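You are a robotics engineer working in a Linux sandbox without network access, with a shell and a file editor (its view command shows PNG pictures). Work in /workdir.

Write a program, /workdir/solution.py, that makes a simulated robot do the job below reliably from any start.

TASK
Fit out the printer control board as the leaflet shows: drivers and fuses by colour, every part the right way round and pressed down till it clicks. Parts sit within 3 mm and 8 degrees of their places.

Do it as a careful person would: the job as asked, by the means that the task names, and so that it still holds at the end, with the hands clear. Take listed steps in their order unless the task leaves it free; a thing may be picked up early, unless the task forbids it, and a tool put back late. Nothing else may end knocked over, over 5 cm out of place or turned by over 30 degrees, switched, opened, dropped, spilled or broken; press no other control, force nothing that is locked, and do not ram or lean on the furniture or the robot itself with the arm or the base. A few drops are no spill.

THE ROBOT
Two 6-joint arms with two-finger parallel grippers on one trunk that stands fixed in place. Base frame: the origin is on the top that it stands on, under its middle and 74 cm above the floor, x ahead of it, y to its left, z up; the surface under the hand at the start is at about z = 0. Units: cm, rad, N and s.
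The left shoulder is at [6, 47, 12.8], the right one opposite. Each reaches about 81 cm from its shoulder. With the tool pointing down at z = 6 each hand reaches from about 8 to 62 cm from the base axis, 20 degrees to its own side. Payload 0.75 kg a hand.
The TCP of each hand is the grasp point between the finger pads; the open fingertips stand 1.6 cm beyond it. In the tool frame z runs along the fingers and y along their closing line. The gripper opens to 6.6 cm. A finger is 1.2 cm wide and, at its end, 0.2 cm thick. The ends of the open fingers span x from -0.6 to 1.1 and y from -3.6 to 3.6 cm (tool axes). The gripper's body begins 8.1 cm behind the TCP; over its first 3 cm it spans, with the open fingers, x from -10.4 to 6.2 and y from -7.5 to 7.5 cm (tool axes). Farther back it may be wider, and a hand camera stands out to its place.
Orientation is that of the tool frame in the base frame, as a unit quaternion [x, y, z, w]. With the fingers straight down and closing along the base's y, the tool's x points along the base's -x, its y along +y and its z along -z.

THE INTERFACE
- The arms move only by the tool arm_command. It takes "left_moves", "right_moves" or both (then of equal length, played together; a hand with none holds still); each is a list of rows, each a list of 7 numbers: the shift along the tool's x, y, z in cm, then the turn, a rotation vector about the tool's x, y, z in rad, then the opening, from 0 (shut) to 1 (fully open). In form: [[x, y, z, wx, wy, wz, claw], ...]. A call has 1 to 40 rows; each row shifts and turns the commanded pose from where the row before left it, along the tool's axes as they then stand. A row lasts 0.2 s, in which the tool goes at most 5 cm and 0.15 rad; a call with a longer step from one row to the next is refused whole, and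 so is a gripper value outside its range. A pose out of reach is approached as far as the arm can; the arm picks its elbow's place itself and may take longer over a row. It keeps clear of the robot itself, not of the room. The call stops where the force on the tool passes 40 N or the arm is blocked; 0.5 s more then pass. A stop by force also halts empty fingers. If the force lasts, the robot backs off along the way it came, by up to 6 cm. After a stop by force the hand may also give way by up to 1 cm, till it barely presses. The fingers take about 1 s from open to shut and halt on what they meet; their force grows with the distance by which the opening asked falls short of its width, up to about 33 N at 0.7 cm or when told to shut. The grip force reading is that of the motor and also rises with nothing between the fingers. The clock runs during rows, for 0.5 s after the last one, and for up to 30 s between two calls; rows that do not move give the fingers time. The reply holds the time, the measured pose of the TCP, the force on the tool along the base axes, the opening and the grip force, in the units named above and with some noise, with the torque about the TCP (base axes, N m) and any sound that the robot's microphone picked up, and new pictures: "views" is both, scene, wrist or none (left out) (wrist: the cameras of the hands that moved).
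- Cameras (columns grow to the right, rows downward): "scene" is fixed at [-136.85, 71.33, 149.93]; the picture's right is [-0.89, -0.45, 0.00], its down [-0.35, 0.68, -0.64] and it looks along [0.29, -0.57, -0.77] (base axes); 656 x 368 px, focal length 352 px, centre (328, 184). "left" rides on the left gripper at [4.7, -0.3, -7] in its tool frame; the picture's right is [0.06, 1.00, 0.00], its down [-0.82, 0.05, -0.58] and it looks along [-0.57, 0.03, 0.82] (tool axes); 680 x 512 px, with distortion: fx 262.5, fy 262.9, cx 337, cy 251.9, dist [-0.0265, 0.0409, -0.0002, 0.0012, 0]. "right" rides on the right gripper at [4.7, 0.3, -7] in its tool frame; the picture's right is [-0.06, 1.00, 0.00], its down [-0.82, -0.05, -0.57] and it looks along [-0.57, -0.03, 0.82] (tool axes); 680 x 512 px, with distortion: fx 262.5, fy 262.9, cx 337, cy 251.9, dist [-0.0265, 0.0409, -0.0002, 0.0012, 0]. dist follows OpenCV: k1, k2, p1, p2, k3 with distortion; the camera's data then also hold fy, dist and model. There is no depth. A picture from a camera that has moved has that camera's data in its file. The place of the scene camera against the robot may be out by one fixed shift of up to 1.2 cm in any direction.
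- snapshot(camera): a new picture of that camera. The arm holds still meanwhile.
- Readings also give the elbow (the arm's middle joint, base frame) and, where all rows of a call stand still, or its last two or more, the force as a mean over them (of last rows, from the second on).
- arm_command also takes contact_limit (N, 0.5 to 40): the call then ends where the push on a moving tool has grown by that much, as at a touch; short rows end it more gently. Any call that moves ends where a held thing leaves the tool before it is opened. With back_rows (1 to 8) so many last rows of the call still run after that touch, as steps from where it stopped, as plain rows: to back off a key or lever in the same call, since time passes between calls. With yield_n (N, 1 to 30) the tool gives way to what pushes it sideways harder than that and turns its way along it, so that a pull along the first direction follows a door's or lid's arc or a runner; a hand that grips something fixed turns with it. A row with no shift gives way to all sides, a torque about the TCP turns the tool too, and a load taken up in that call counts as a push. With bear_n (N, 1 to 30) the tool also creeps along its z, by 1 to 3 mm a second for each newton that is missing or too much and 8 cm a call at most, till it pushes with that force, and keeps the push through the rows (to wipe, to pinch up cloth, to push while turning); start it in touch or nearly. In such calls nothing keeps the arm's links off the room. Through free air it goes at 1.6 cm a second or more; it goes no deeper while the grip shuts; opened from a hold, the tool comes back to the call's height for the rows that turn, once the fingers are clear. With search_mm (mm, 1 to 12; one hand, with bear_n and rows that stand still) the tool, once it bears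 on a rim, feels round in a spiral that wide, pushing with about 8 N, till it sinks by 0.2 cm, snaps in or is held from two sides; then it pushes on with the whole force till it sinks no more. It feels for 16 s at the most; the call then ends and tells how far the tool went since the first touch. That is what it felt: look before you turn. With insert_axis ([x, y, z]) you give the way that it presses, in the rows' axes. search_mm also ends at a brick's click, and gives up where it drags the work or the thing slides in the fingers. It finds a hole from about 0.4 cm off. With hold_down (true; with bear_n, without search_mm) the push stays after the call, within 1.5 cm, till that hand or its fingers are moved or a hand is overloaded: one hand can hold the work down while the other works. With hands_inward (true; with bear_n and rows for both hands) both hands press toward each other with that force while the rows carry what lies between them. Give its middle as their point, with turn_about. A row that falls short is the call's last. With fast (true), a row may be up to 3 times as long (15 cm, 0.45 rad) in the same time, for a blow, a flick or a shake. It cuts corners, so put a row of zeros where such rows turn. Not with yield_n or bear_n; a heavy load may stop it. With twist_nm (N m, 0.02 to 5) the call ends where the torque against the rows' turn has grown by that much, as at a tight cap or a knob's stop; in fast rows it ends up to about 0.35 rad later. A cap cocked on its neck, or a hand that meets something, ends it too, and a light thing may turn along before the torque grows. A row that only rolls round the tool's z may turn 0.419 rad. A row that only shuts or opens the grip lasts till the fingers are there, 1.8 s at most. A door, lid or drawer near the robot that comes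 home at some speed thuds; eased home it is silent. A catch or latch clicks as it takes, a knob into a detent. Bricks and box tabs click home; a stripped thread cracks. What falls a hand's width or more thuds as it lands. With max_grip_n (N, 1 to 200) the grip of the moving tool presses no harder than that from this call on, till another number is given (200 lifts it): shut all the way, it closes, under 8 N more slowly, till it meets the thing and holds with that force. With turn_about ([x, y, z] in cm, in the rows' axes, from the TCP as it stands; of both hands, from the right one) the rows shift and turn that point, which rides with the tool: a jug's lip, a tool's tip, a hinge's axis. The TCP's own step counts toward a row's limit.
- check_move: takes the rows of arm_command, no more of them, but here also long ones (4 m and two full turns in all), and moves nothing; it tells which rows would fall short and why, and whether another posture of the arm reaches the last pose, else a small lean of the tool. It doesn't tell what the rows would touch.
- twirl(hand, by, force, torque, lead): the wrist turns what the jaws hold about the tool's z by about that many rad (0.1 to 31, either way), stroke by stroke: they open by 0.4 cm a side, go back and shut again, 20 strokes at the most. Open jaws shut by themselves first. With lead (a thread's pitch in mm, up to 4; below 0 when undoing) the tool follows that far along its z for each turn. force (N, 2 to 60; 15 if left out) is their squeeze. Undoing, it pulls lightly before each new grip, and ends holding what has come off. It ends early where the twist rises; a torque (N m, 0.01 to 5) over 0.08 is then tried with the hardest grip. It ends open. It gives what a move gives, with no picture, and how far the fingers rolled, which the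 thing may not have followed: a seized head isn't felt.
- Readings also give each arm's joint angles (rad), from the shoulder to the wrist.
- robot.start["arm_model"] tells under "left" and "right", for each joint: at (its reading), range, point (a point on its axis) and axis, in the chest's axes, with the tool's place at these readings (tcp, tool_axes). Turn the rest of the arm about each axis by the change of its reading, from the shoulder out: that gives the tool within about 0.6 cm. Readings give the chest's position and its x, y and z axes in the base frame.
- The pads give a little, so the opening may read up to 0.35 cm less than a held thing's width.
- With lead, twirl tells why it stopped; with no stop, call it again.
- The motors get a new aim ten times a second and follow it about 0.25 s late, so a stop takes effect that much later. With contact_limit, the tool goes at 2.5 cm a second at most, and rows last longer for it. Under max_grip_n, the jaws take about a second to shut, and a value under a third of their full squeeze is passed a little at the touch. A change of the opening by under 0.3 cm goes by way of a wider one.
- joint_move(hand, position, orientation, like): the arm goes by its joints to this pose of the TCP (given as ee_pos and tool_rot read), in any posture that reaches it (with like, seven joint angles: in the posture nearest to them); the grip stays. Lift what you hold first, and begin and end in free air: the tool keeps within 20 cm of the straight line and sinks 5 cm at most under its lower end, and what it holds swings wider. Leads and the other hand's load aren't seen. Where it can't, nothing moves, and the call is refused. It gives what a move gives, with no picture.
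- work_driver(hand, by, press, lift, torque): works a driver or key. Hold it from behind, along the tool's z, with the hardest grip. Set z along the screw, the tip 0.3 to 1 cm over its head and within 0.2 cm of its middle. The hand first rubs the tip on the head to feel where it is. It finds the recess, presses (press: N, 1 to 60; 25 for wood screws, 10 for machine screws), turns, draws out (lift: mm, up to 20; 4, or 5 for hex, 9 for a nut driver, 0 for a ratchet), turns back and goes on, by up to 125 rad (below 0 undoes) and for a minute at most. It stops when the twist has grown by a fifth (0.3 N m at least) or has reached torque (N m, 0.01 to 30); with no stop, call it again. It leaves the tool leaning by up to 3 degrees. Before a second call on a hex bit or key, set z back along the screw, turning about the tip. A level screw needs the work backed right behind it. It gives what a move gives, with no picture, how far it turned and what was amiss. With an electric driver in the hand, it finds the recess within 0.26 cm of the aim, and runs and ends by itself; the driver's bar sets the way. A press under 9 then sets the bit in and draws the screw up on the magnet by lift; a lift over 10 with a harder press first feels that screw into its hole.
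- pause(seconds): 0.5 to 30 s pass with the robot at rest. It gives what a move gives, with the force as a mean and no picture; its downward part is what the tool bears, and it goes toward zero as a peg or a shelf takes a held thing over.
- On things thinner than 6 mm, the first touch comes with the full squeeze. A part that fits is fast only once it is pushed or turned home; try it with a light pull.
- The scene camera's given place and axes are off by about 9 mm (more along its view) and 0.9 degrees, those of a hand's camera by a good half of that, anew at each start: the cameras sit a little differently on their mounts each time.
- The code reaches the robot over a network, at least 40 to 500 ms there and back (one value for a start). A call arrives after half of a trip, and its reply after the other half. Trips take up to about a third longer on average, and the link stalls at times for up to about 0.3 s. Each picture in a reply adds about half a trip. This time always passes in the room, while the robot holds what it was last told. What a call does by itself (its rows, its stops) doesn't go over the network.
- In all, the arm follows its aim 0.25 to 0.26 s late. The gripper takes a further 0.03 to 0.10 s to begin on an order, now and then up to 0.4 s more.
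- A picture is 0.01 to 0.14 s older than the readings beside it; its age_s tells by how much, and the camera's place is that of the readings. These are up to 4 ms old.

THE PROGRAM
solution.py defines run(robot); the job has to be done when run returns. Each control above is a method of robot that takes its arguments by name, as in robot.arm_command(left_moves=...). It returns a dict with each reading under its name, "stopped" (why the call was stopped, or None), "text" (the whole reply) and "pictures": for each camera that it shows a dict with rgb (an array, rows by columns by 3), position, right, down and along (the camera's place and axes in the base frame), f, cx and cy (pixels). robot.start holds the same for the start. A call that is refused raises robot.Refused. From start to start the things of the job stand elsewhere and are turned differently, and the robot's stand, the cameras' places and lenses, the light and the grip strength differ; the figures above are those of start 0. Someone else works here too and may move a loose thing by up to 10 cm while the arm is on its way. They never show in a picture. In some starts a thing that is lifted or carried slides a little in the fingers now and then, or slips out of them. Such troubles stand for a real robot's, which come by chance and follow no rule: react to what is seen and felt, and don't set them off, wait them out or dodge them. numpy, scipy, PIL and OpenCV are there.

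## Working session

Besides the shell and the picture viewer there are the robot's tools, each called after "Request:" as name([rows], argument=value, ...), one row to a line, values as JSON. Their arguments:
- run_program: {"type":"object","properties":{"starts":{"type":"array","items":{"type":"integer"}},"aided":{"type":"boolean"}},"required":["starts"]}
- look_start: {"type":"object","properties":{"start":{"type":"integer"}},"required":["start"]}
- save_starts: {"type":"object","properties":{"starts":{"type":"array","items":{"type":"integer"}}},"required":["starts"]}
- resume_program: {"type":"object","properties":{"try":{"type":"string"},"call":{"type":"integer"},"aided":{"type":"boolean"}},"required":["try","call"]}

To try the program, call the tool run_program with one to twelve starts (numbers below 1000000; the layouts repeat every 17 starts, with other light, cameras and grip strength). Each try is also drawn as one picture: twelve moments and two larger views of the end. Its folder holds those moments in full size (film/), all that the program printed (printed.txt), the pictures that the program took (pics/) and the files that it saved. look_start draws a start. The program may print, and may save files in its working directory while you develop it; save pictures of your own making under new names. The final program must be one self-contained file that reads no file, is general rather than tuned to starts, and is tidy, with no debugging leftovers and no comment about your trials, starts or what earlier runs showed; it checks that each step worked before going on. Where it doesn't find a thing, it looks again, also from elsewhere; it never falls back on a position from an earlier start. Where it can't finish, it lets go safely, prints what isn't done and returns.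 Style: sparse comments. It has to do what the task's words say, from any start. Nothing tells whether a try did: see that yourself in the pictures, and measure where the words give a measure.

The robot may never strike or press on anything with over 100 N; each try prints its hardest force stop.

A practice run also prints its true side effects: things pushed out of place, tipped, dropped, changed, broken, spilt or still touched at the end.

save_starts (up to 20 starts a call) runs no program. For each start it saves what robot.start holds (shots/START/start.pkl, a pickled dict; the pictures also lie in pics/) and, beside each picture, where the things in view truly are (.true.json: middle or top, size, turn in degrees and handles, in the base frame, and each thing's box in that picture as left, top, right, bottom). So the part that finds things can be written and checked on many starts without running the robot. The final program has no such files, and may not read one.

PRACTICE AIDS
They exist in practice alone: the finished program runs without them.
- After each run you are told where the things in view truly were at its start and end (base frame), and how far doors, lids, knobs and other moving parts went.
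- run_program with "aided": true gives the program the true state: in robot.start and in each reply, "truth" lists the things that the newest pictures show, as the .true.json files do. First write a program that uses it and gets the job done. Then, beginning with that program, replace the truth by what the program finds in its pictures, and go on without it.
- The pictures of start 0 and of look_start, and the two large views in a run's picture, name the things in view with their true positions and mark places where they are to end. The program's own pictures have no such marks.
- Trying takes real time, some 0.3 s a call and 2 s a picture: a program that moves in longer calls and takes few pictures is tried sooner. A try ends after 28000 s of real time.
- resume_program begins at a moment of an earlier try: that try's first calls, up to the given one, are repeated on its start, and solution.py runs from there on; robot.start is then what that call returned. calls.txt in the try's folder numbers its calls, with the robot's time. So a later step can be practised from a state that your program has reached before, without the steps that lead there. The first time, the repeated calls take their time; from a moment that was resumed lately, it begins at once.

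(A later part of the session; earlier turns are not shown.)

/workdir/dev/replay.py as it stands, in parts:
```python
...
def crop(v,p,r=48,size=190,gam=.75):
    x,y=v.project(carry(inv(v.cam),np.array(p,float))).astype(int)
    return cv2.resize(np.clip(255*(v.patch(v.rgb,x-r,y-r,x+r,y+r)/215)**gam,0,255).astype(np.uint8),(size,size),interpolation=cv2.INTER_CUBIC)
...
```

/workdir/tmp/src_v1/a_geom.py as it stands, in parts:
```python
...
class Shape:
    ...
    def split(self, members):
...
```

View /workdir/tmp/last_close.png

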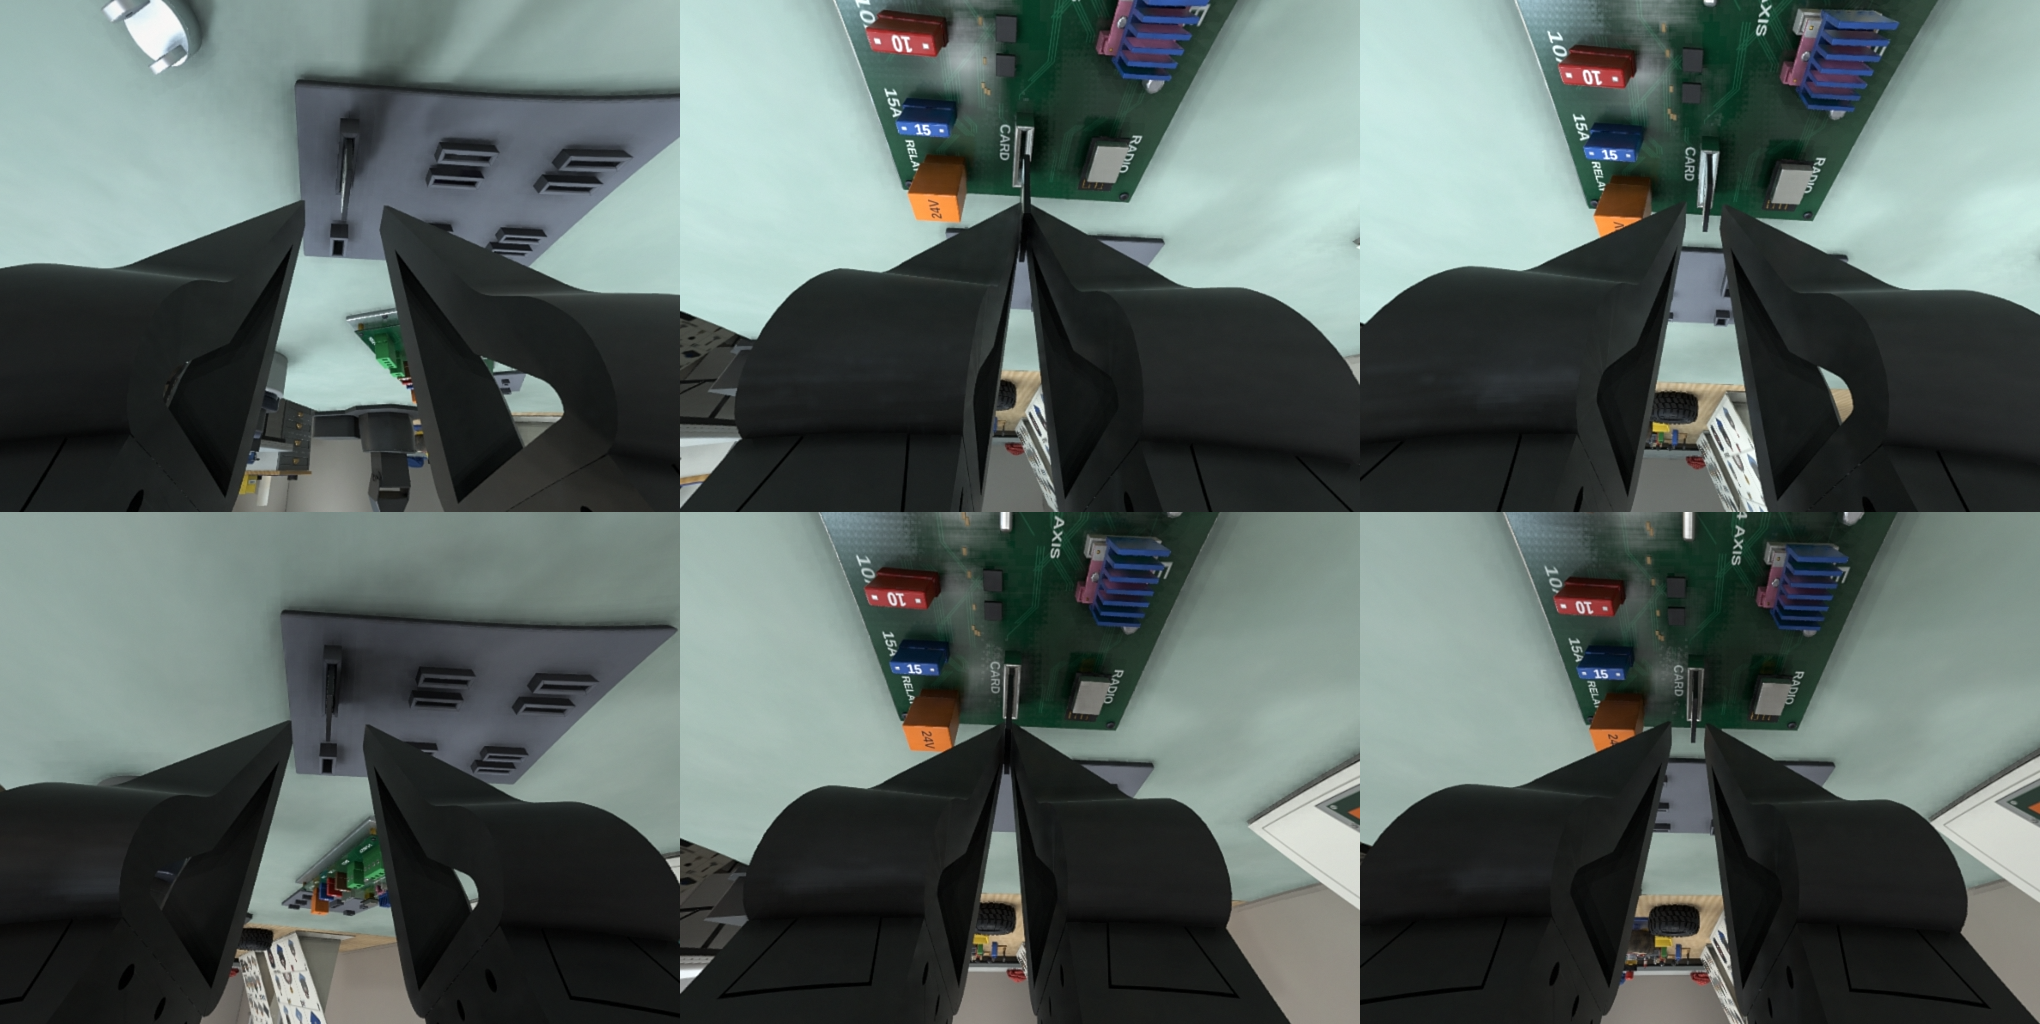

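```bash
cd /workdir; timeout 40 python -c "
import glob
from PIL import Image, ImageDraw
for s in (114,115):
    f=sorted(glob.glob(f'runs/046_start{s}/pics/*right.png')+glob.glob(f'runs/046_start{s}/pics/*left.png'),key=lambda p:int(p.split('/')[-1].split('_')[0]))
    g=f[-25:-7]
    W=Image.new('RGB',(680*3,270*6))
    for i,p in enumerate(g):
        im=Image.open(p).convert('RGB').crop((0,0,680,270)); ImageDraw.Draw(im).text((4,4),p.split('/')[-1],fill='yellow')
        W.paste(im,(680*(i%3),270*(i//3)))
    W.save(f'tmp/last_close_{s}.png')
"
```

```text
(no output)
```

View /workdir/tmp/last_close_114.png

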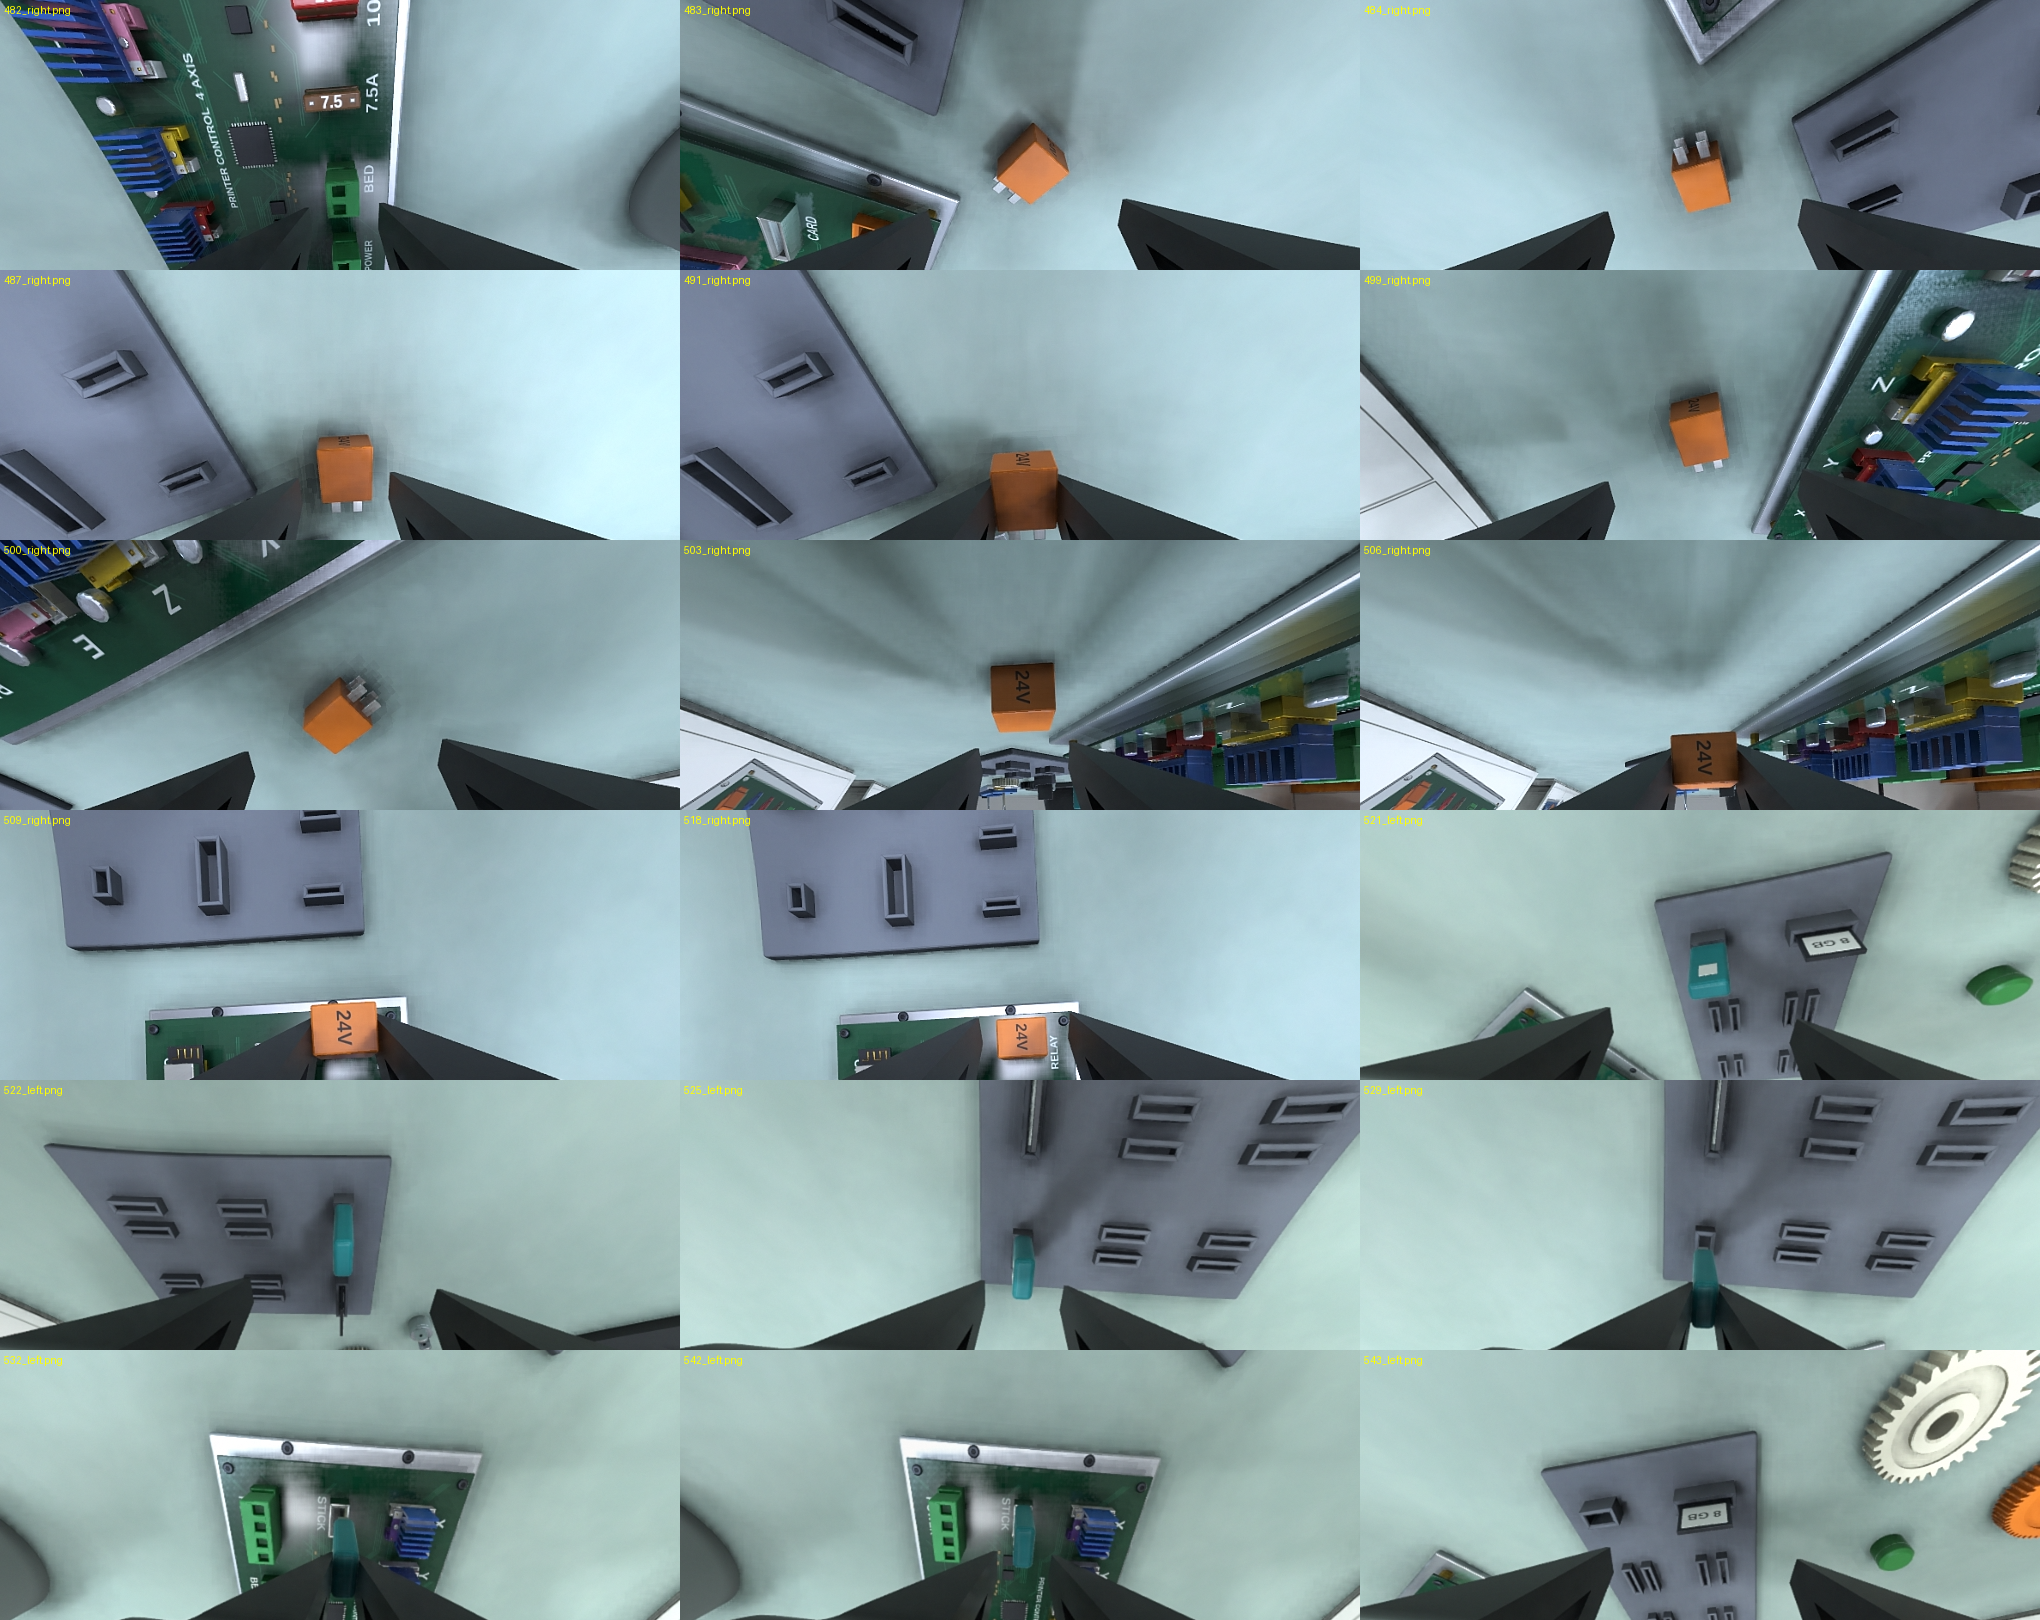

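View /workdir/tmp/last_close_115.png

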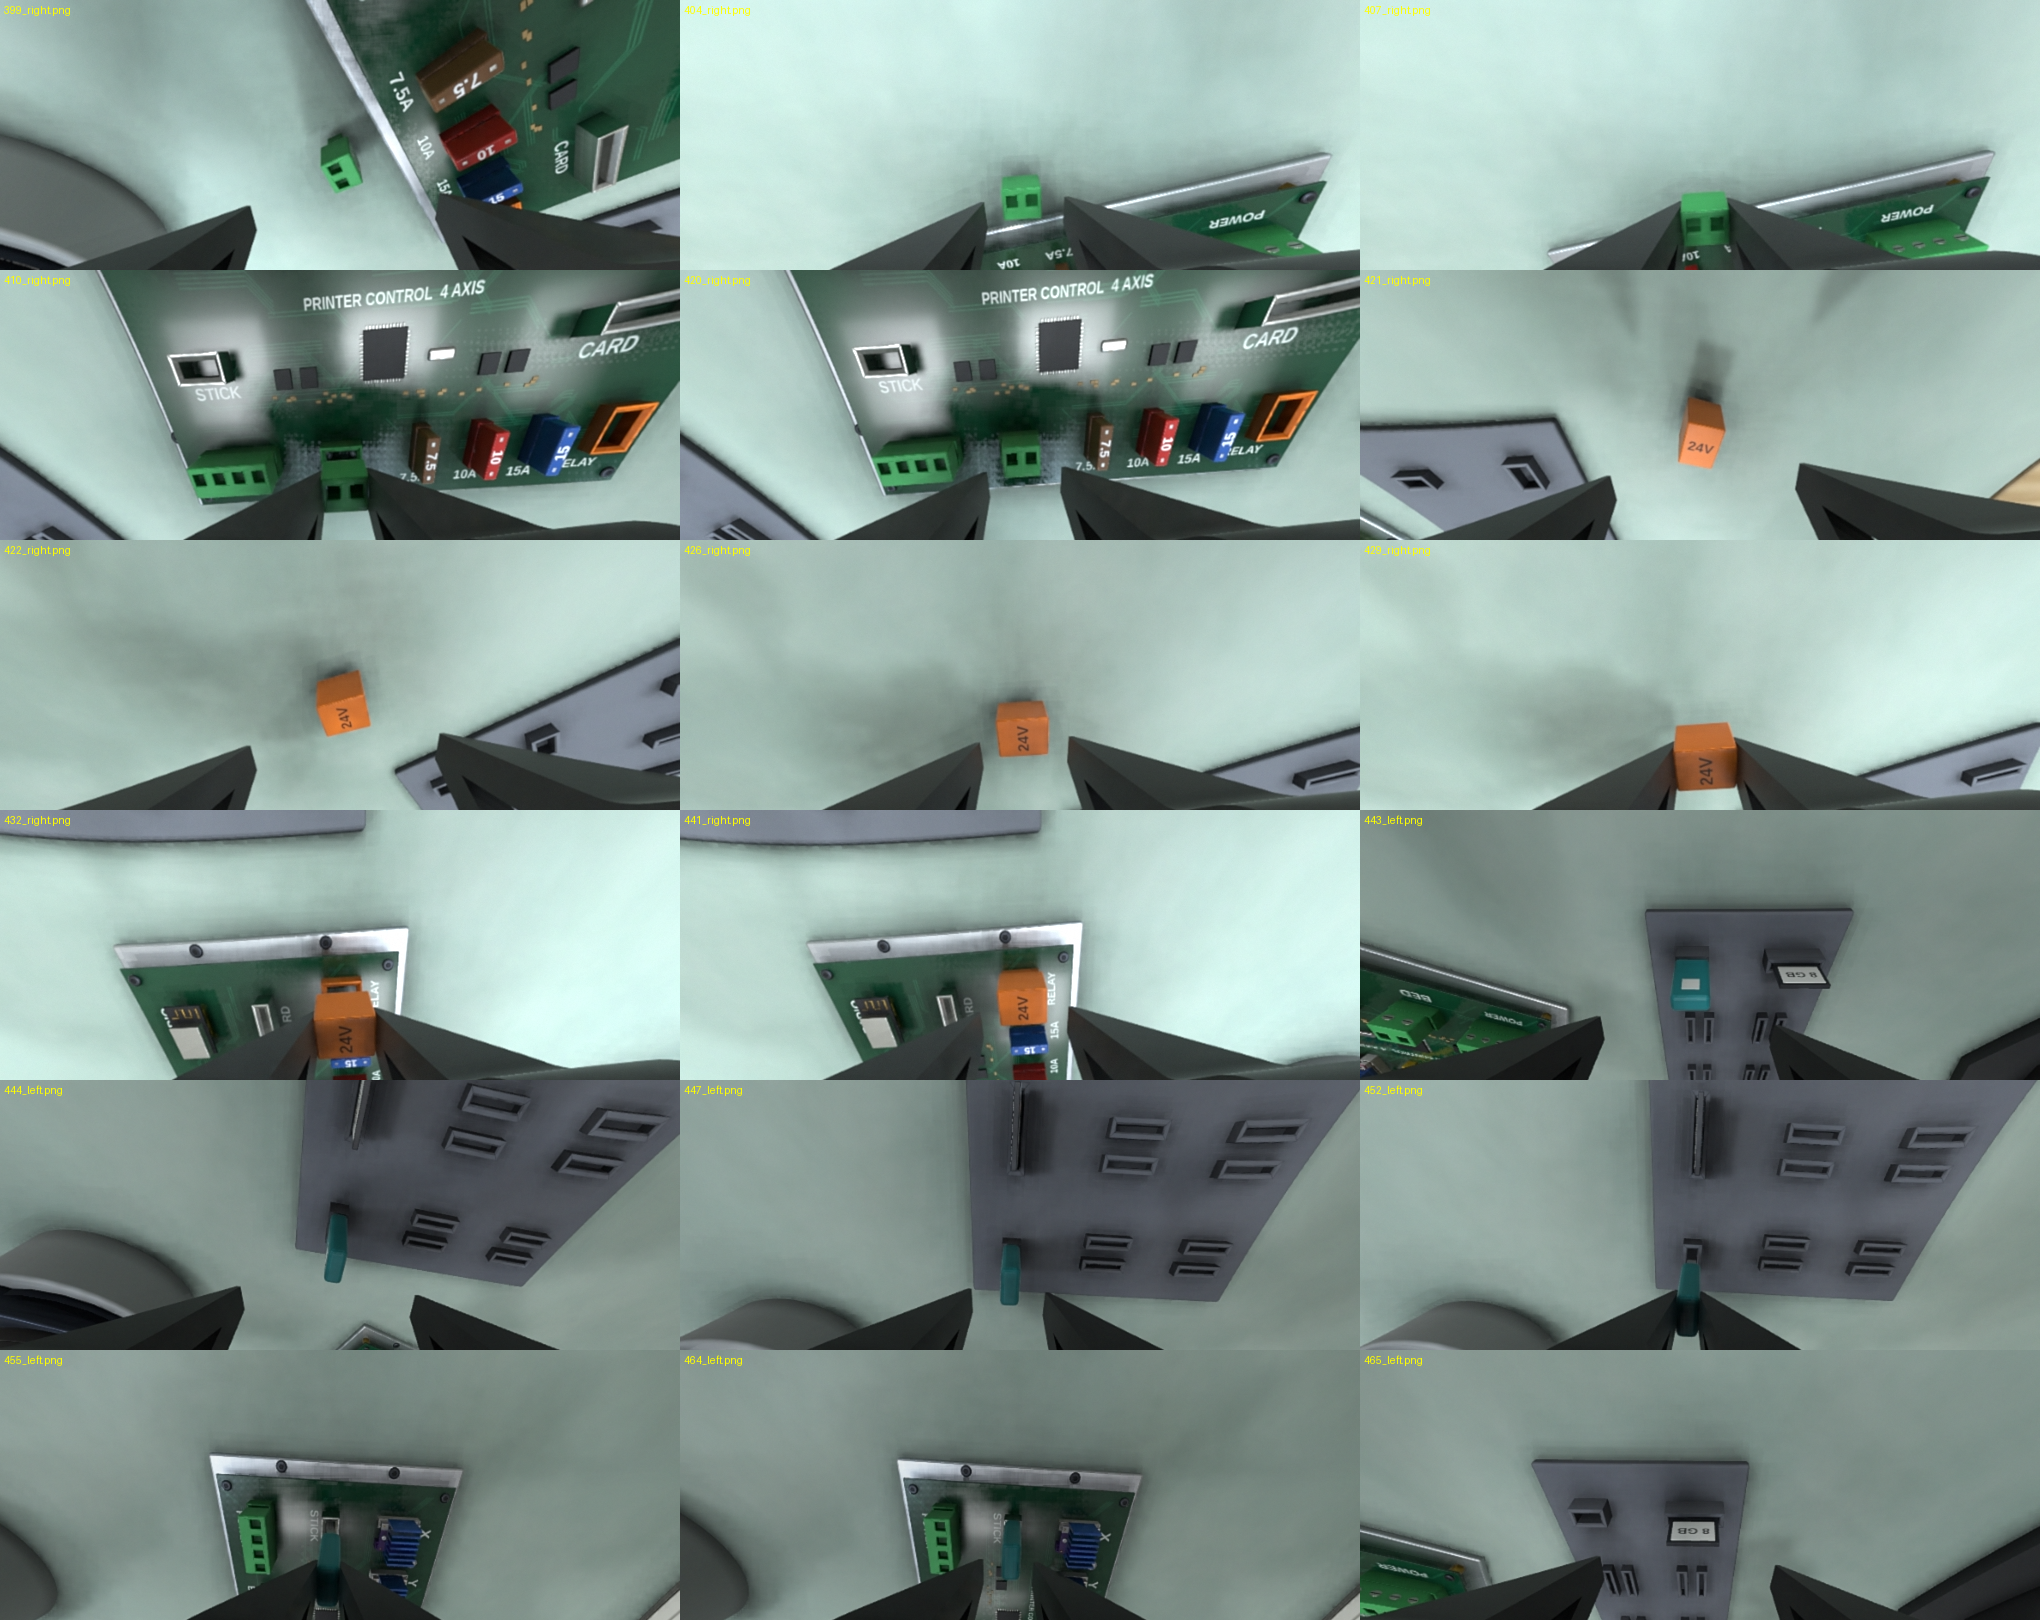

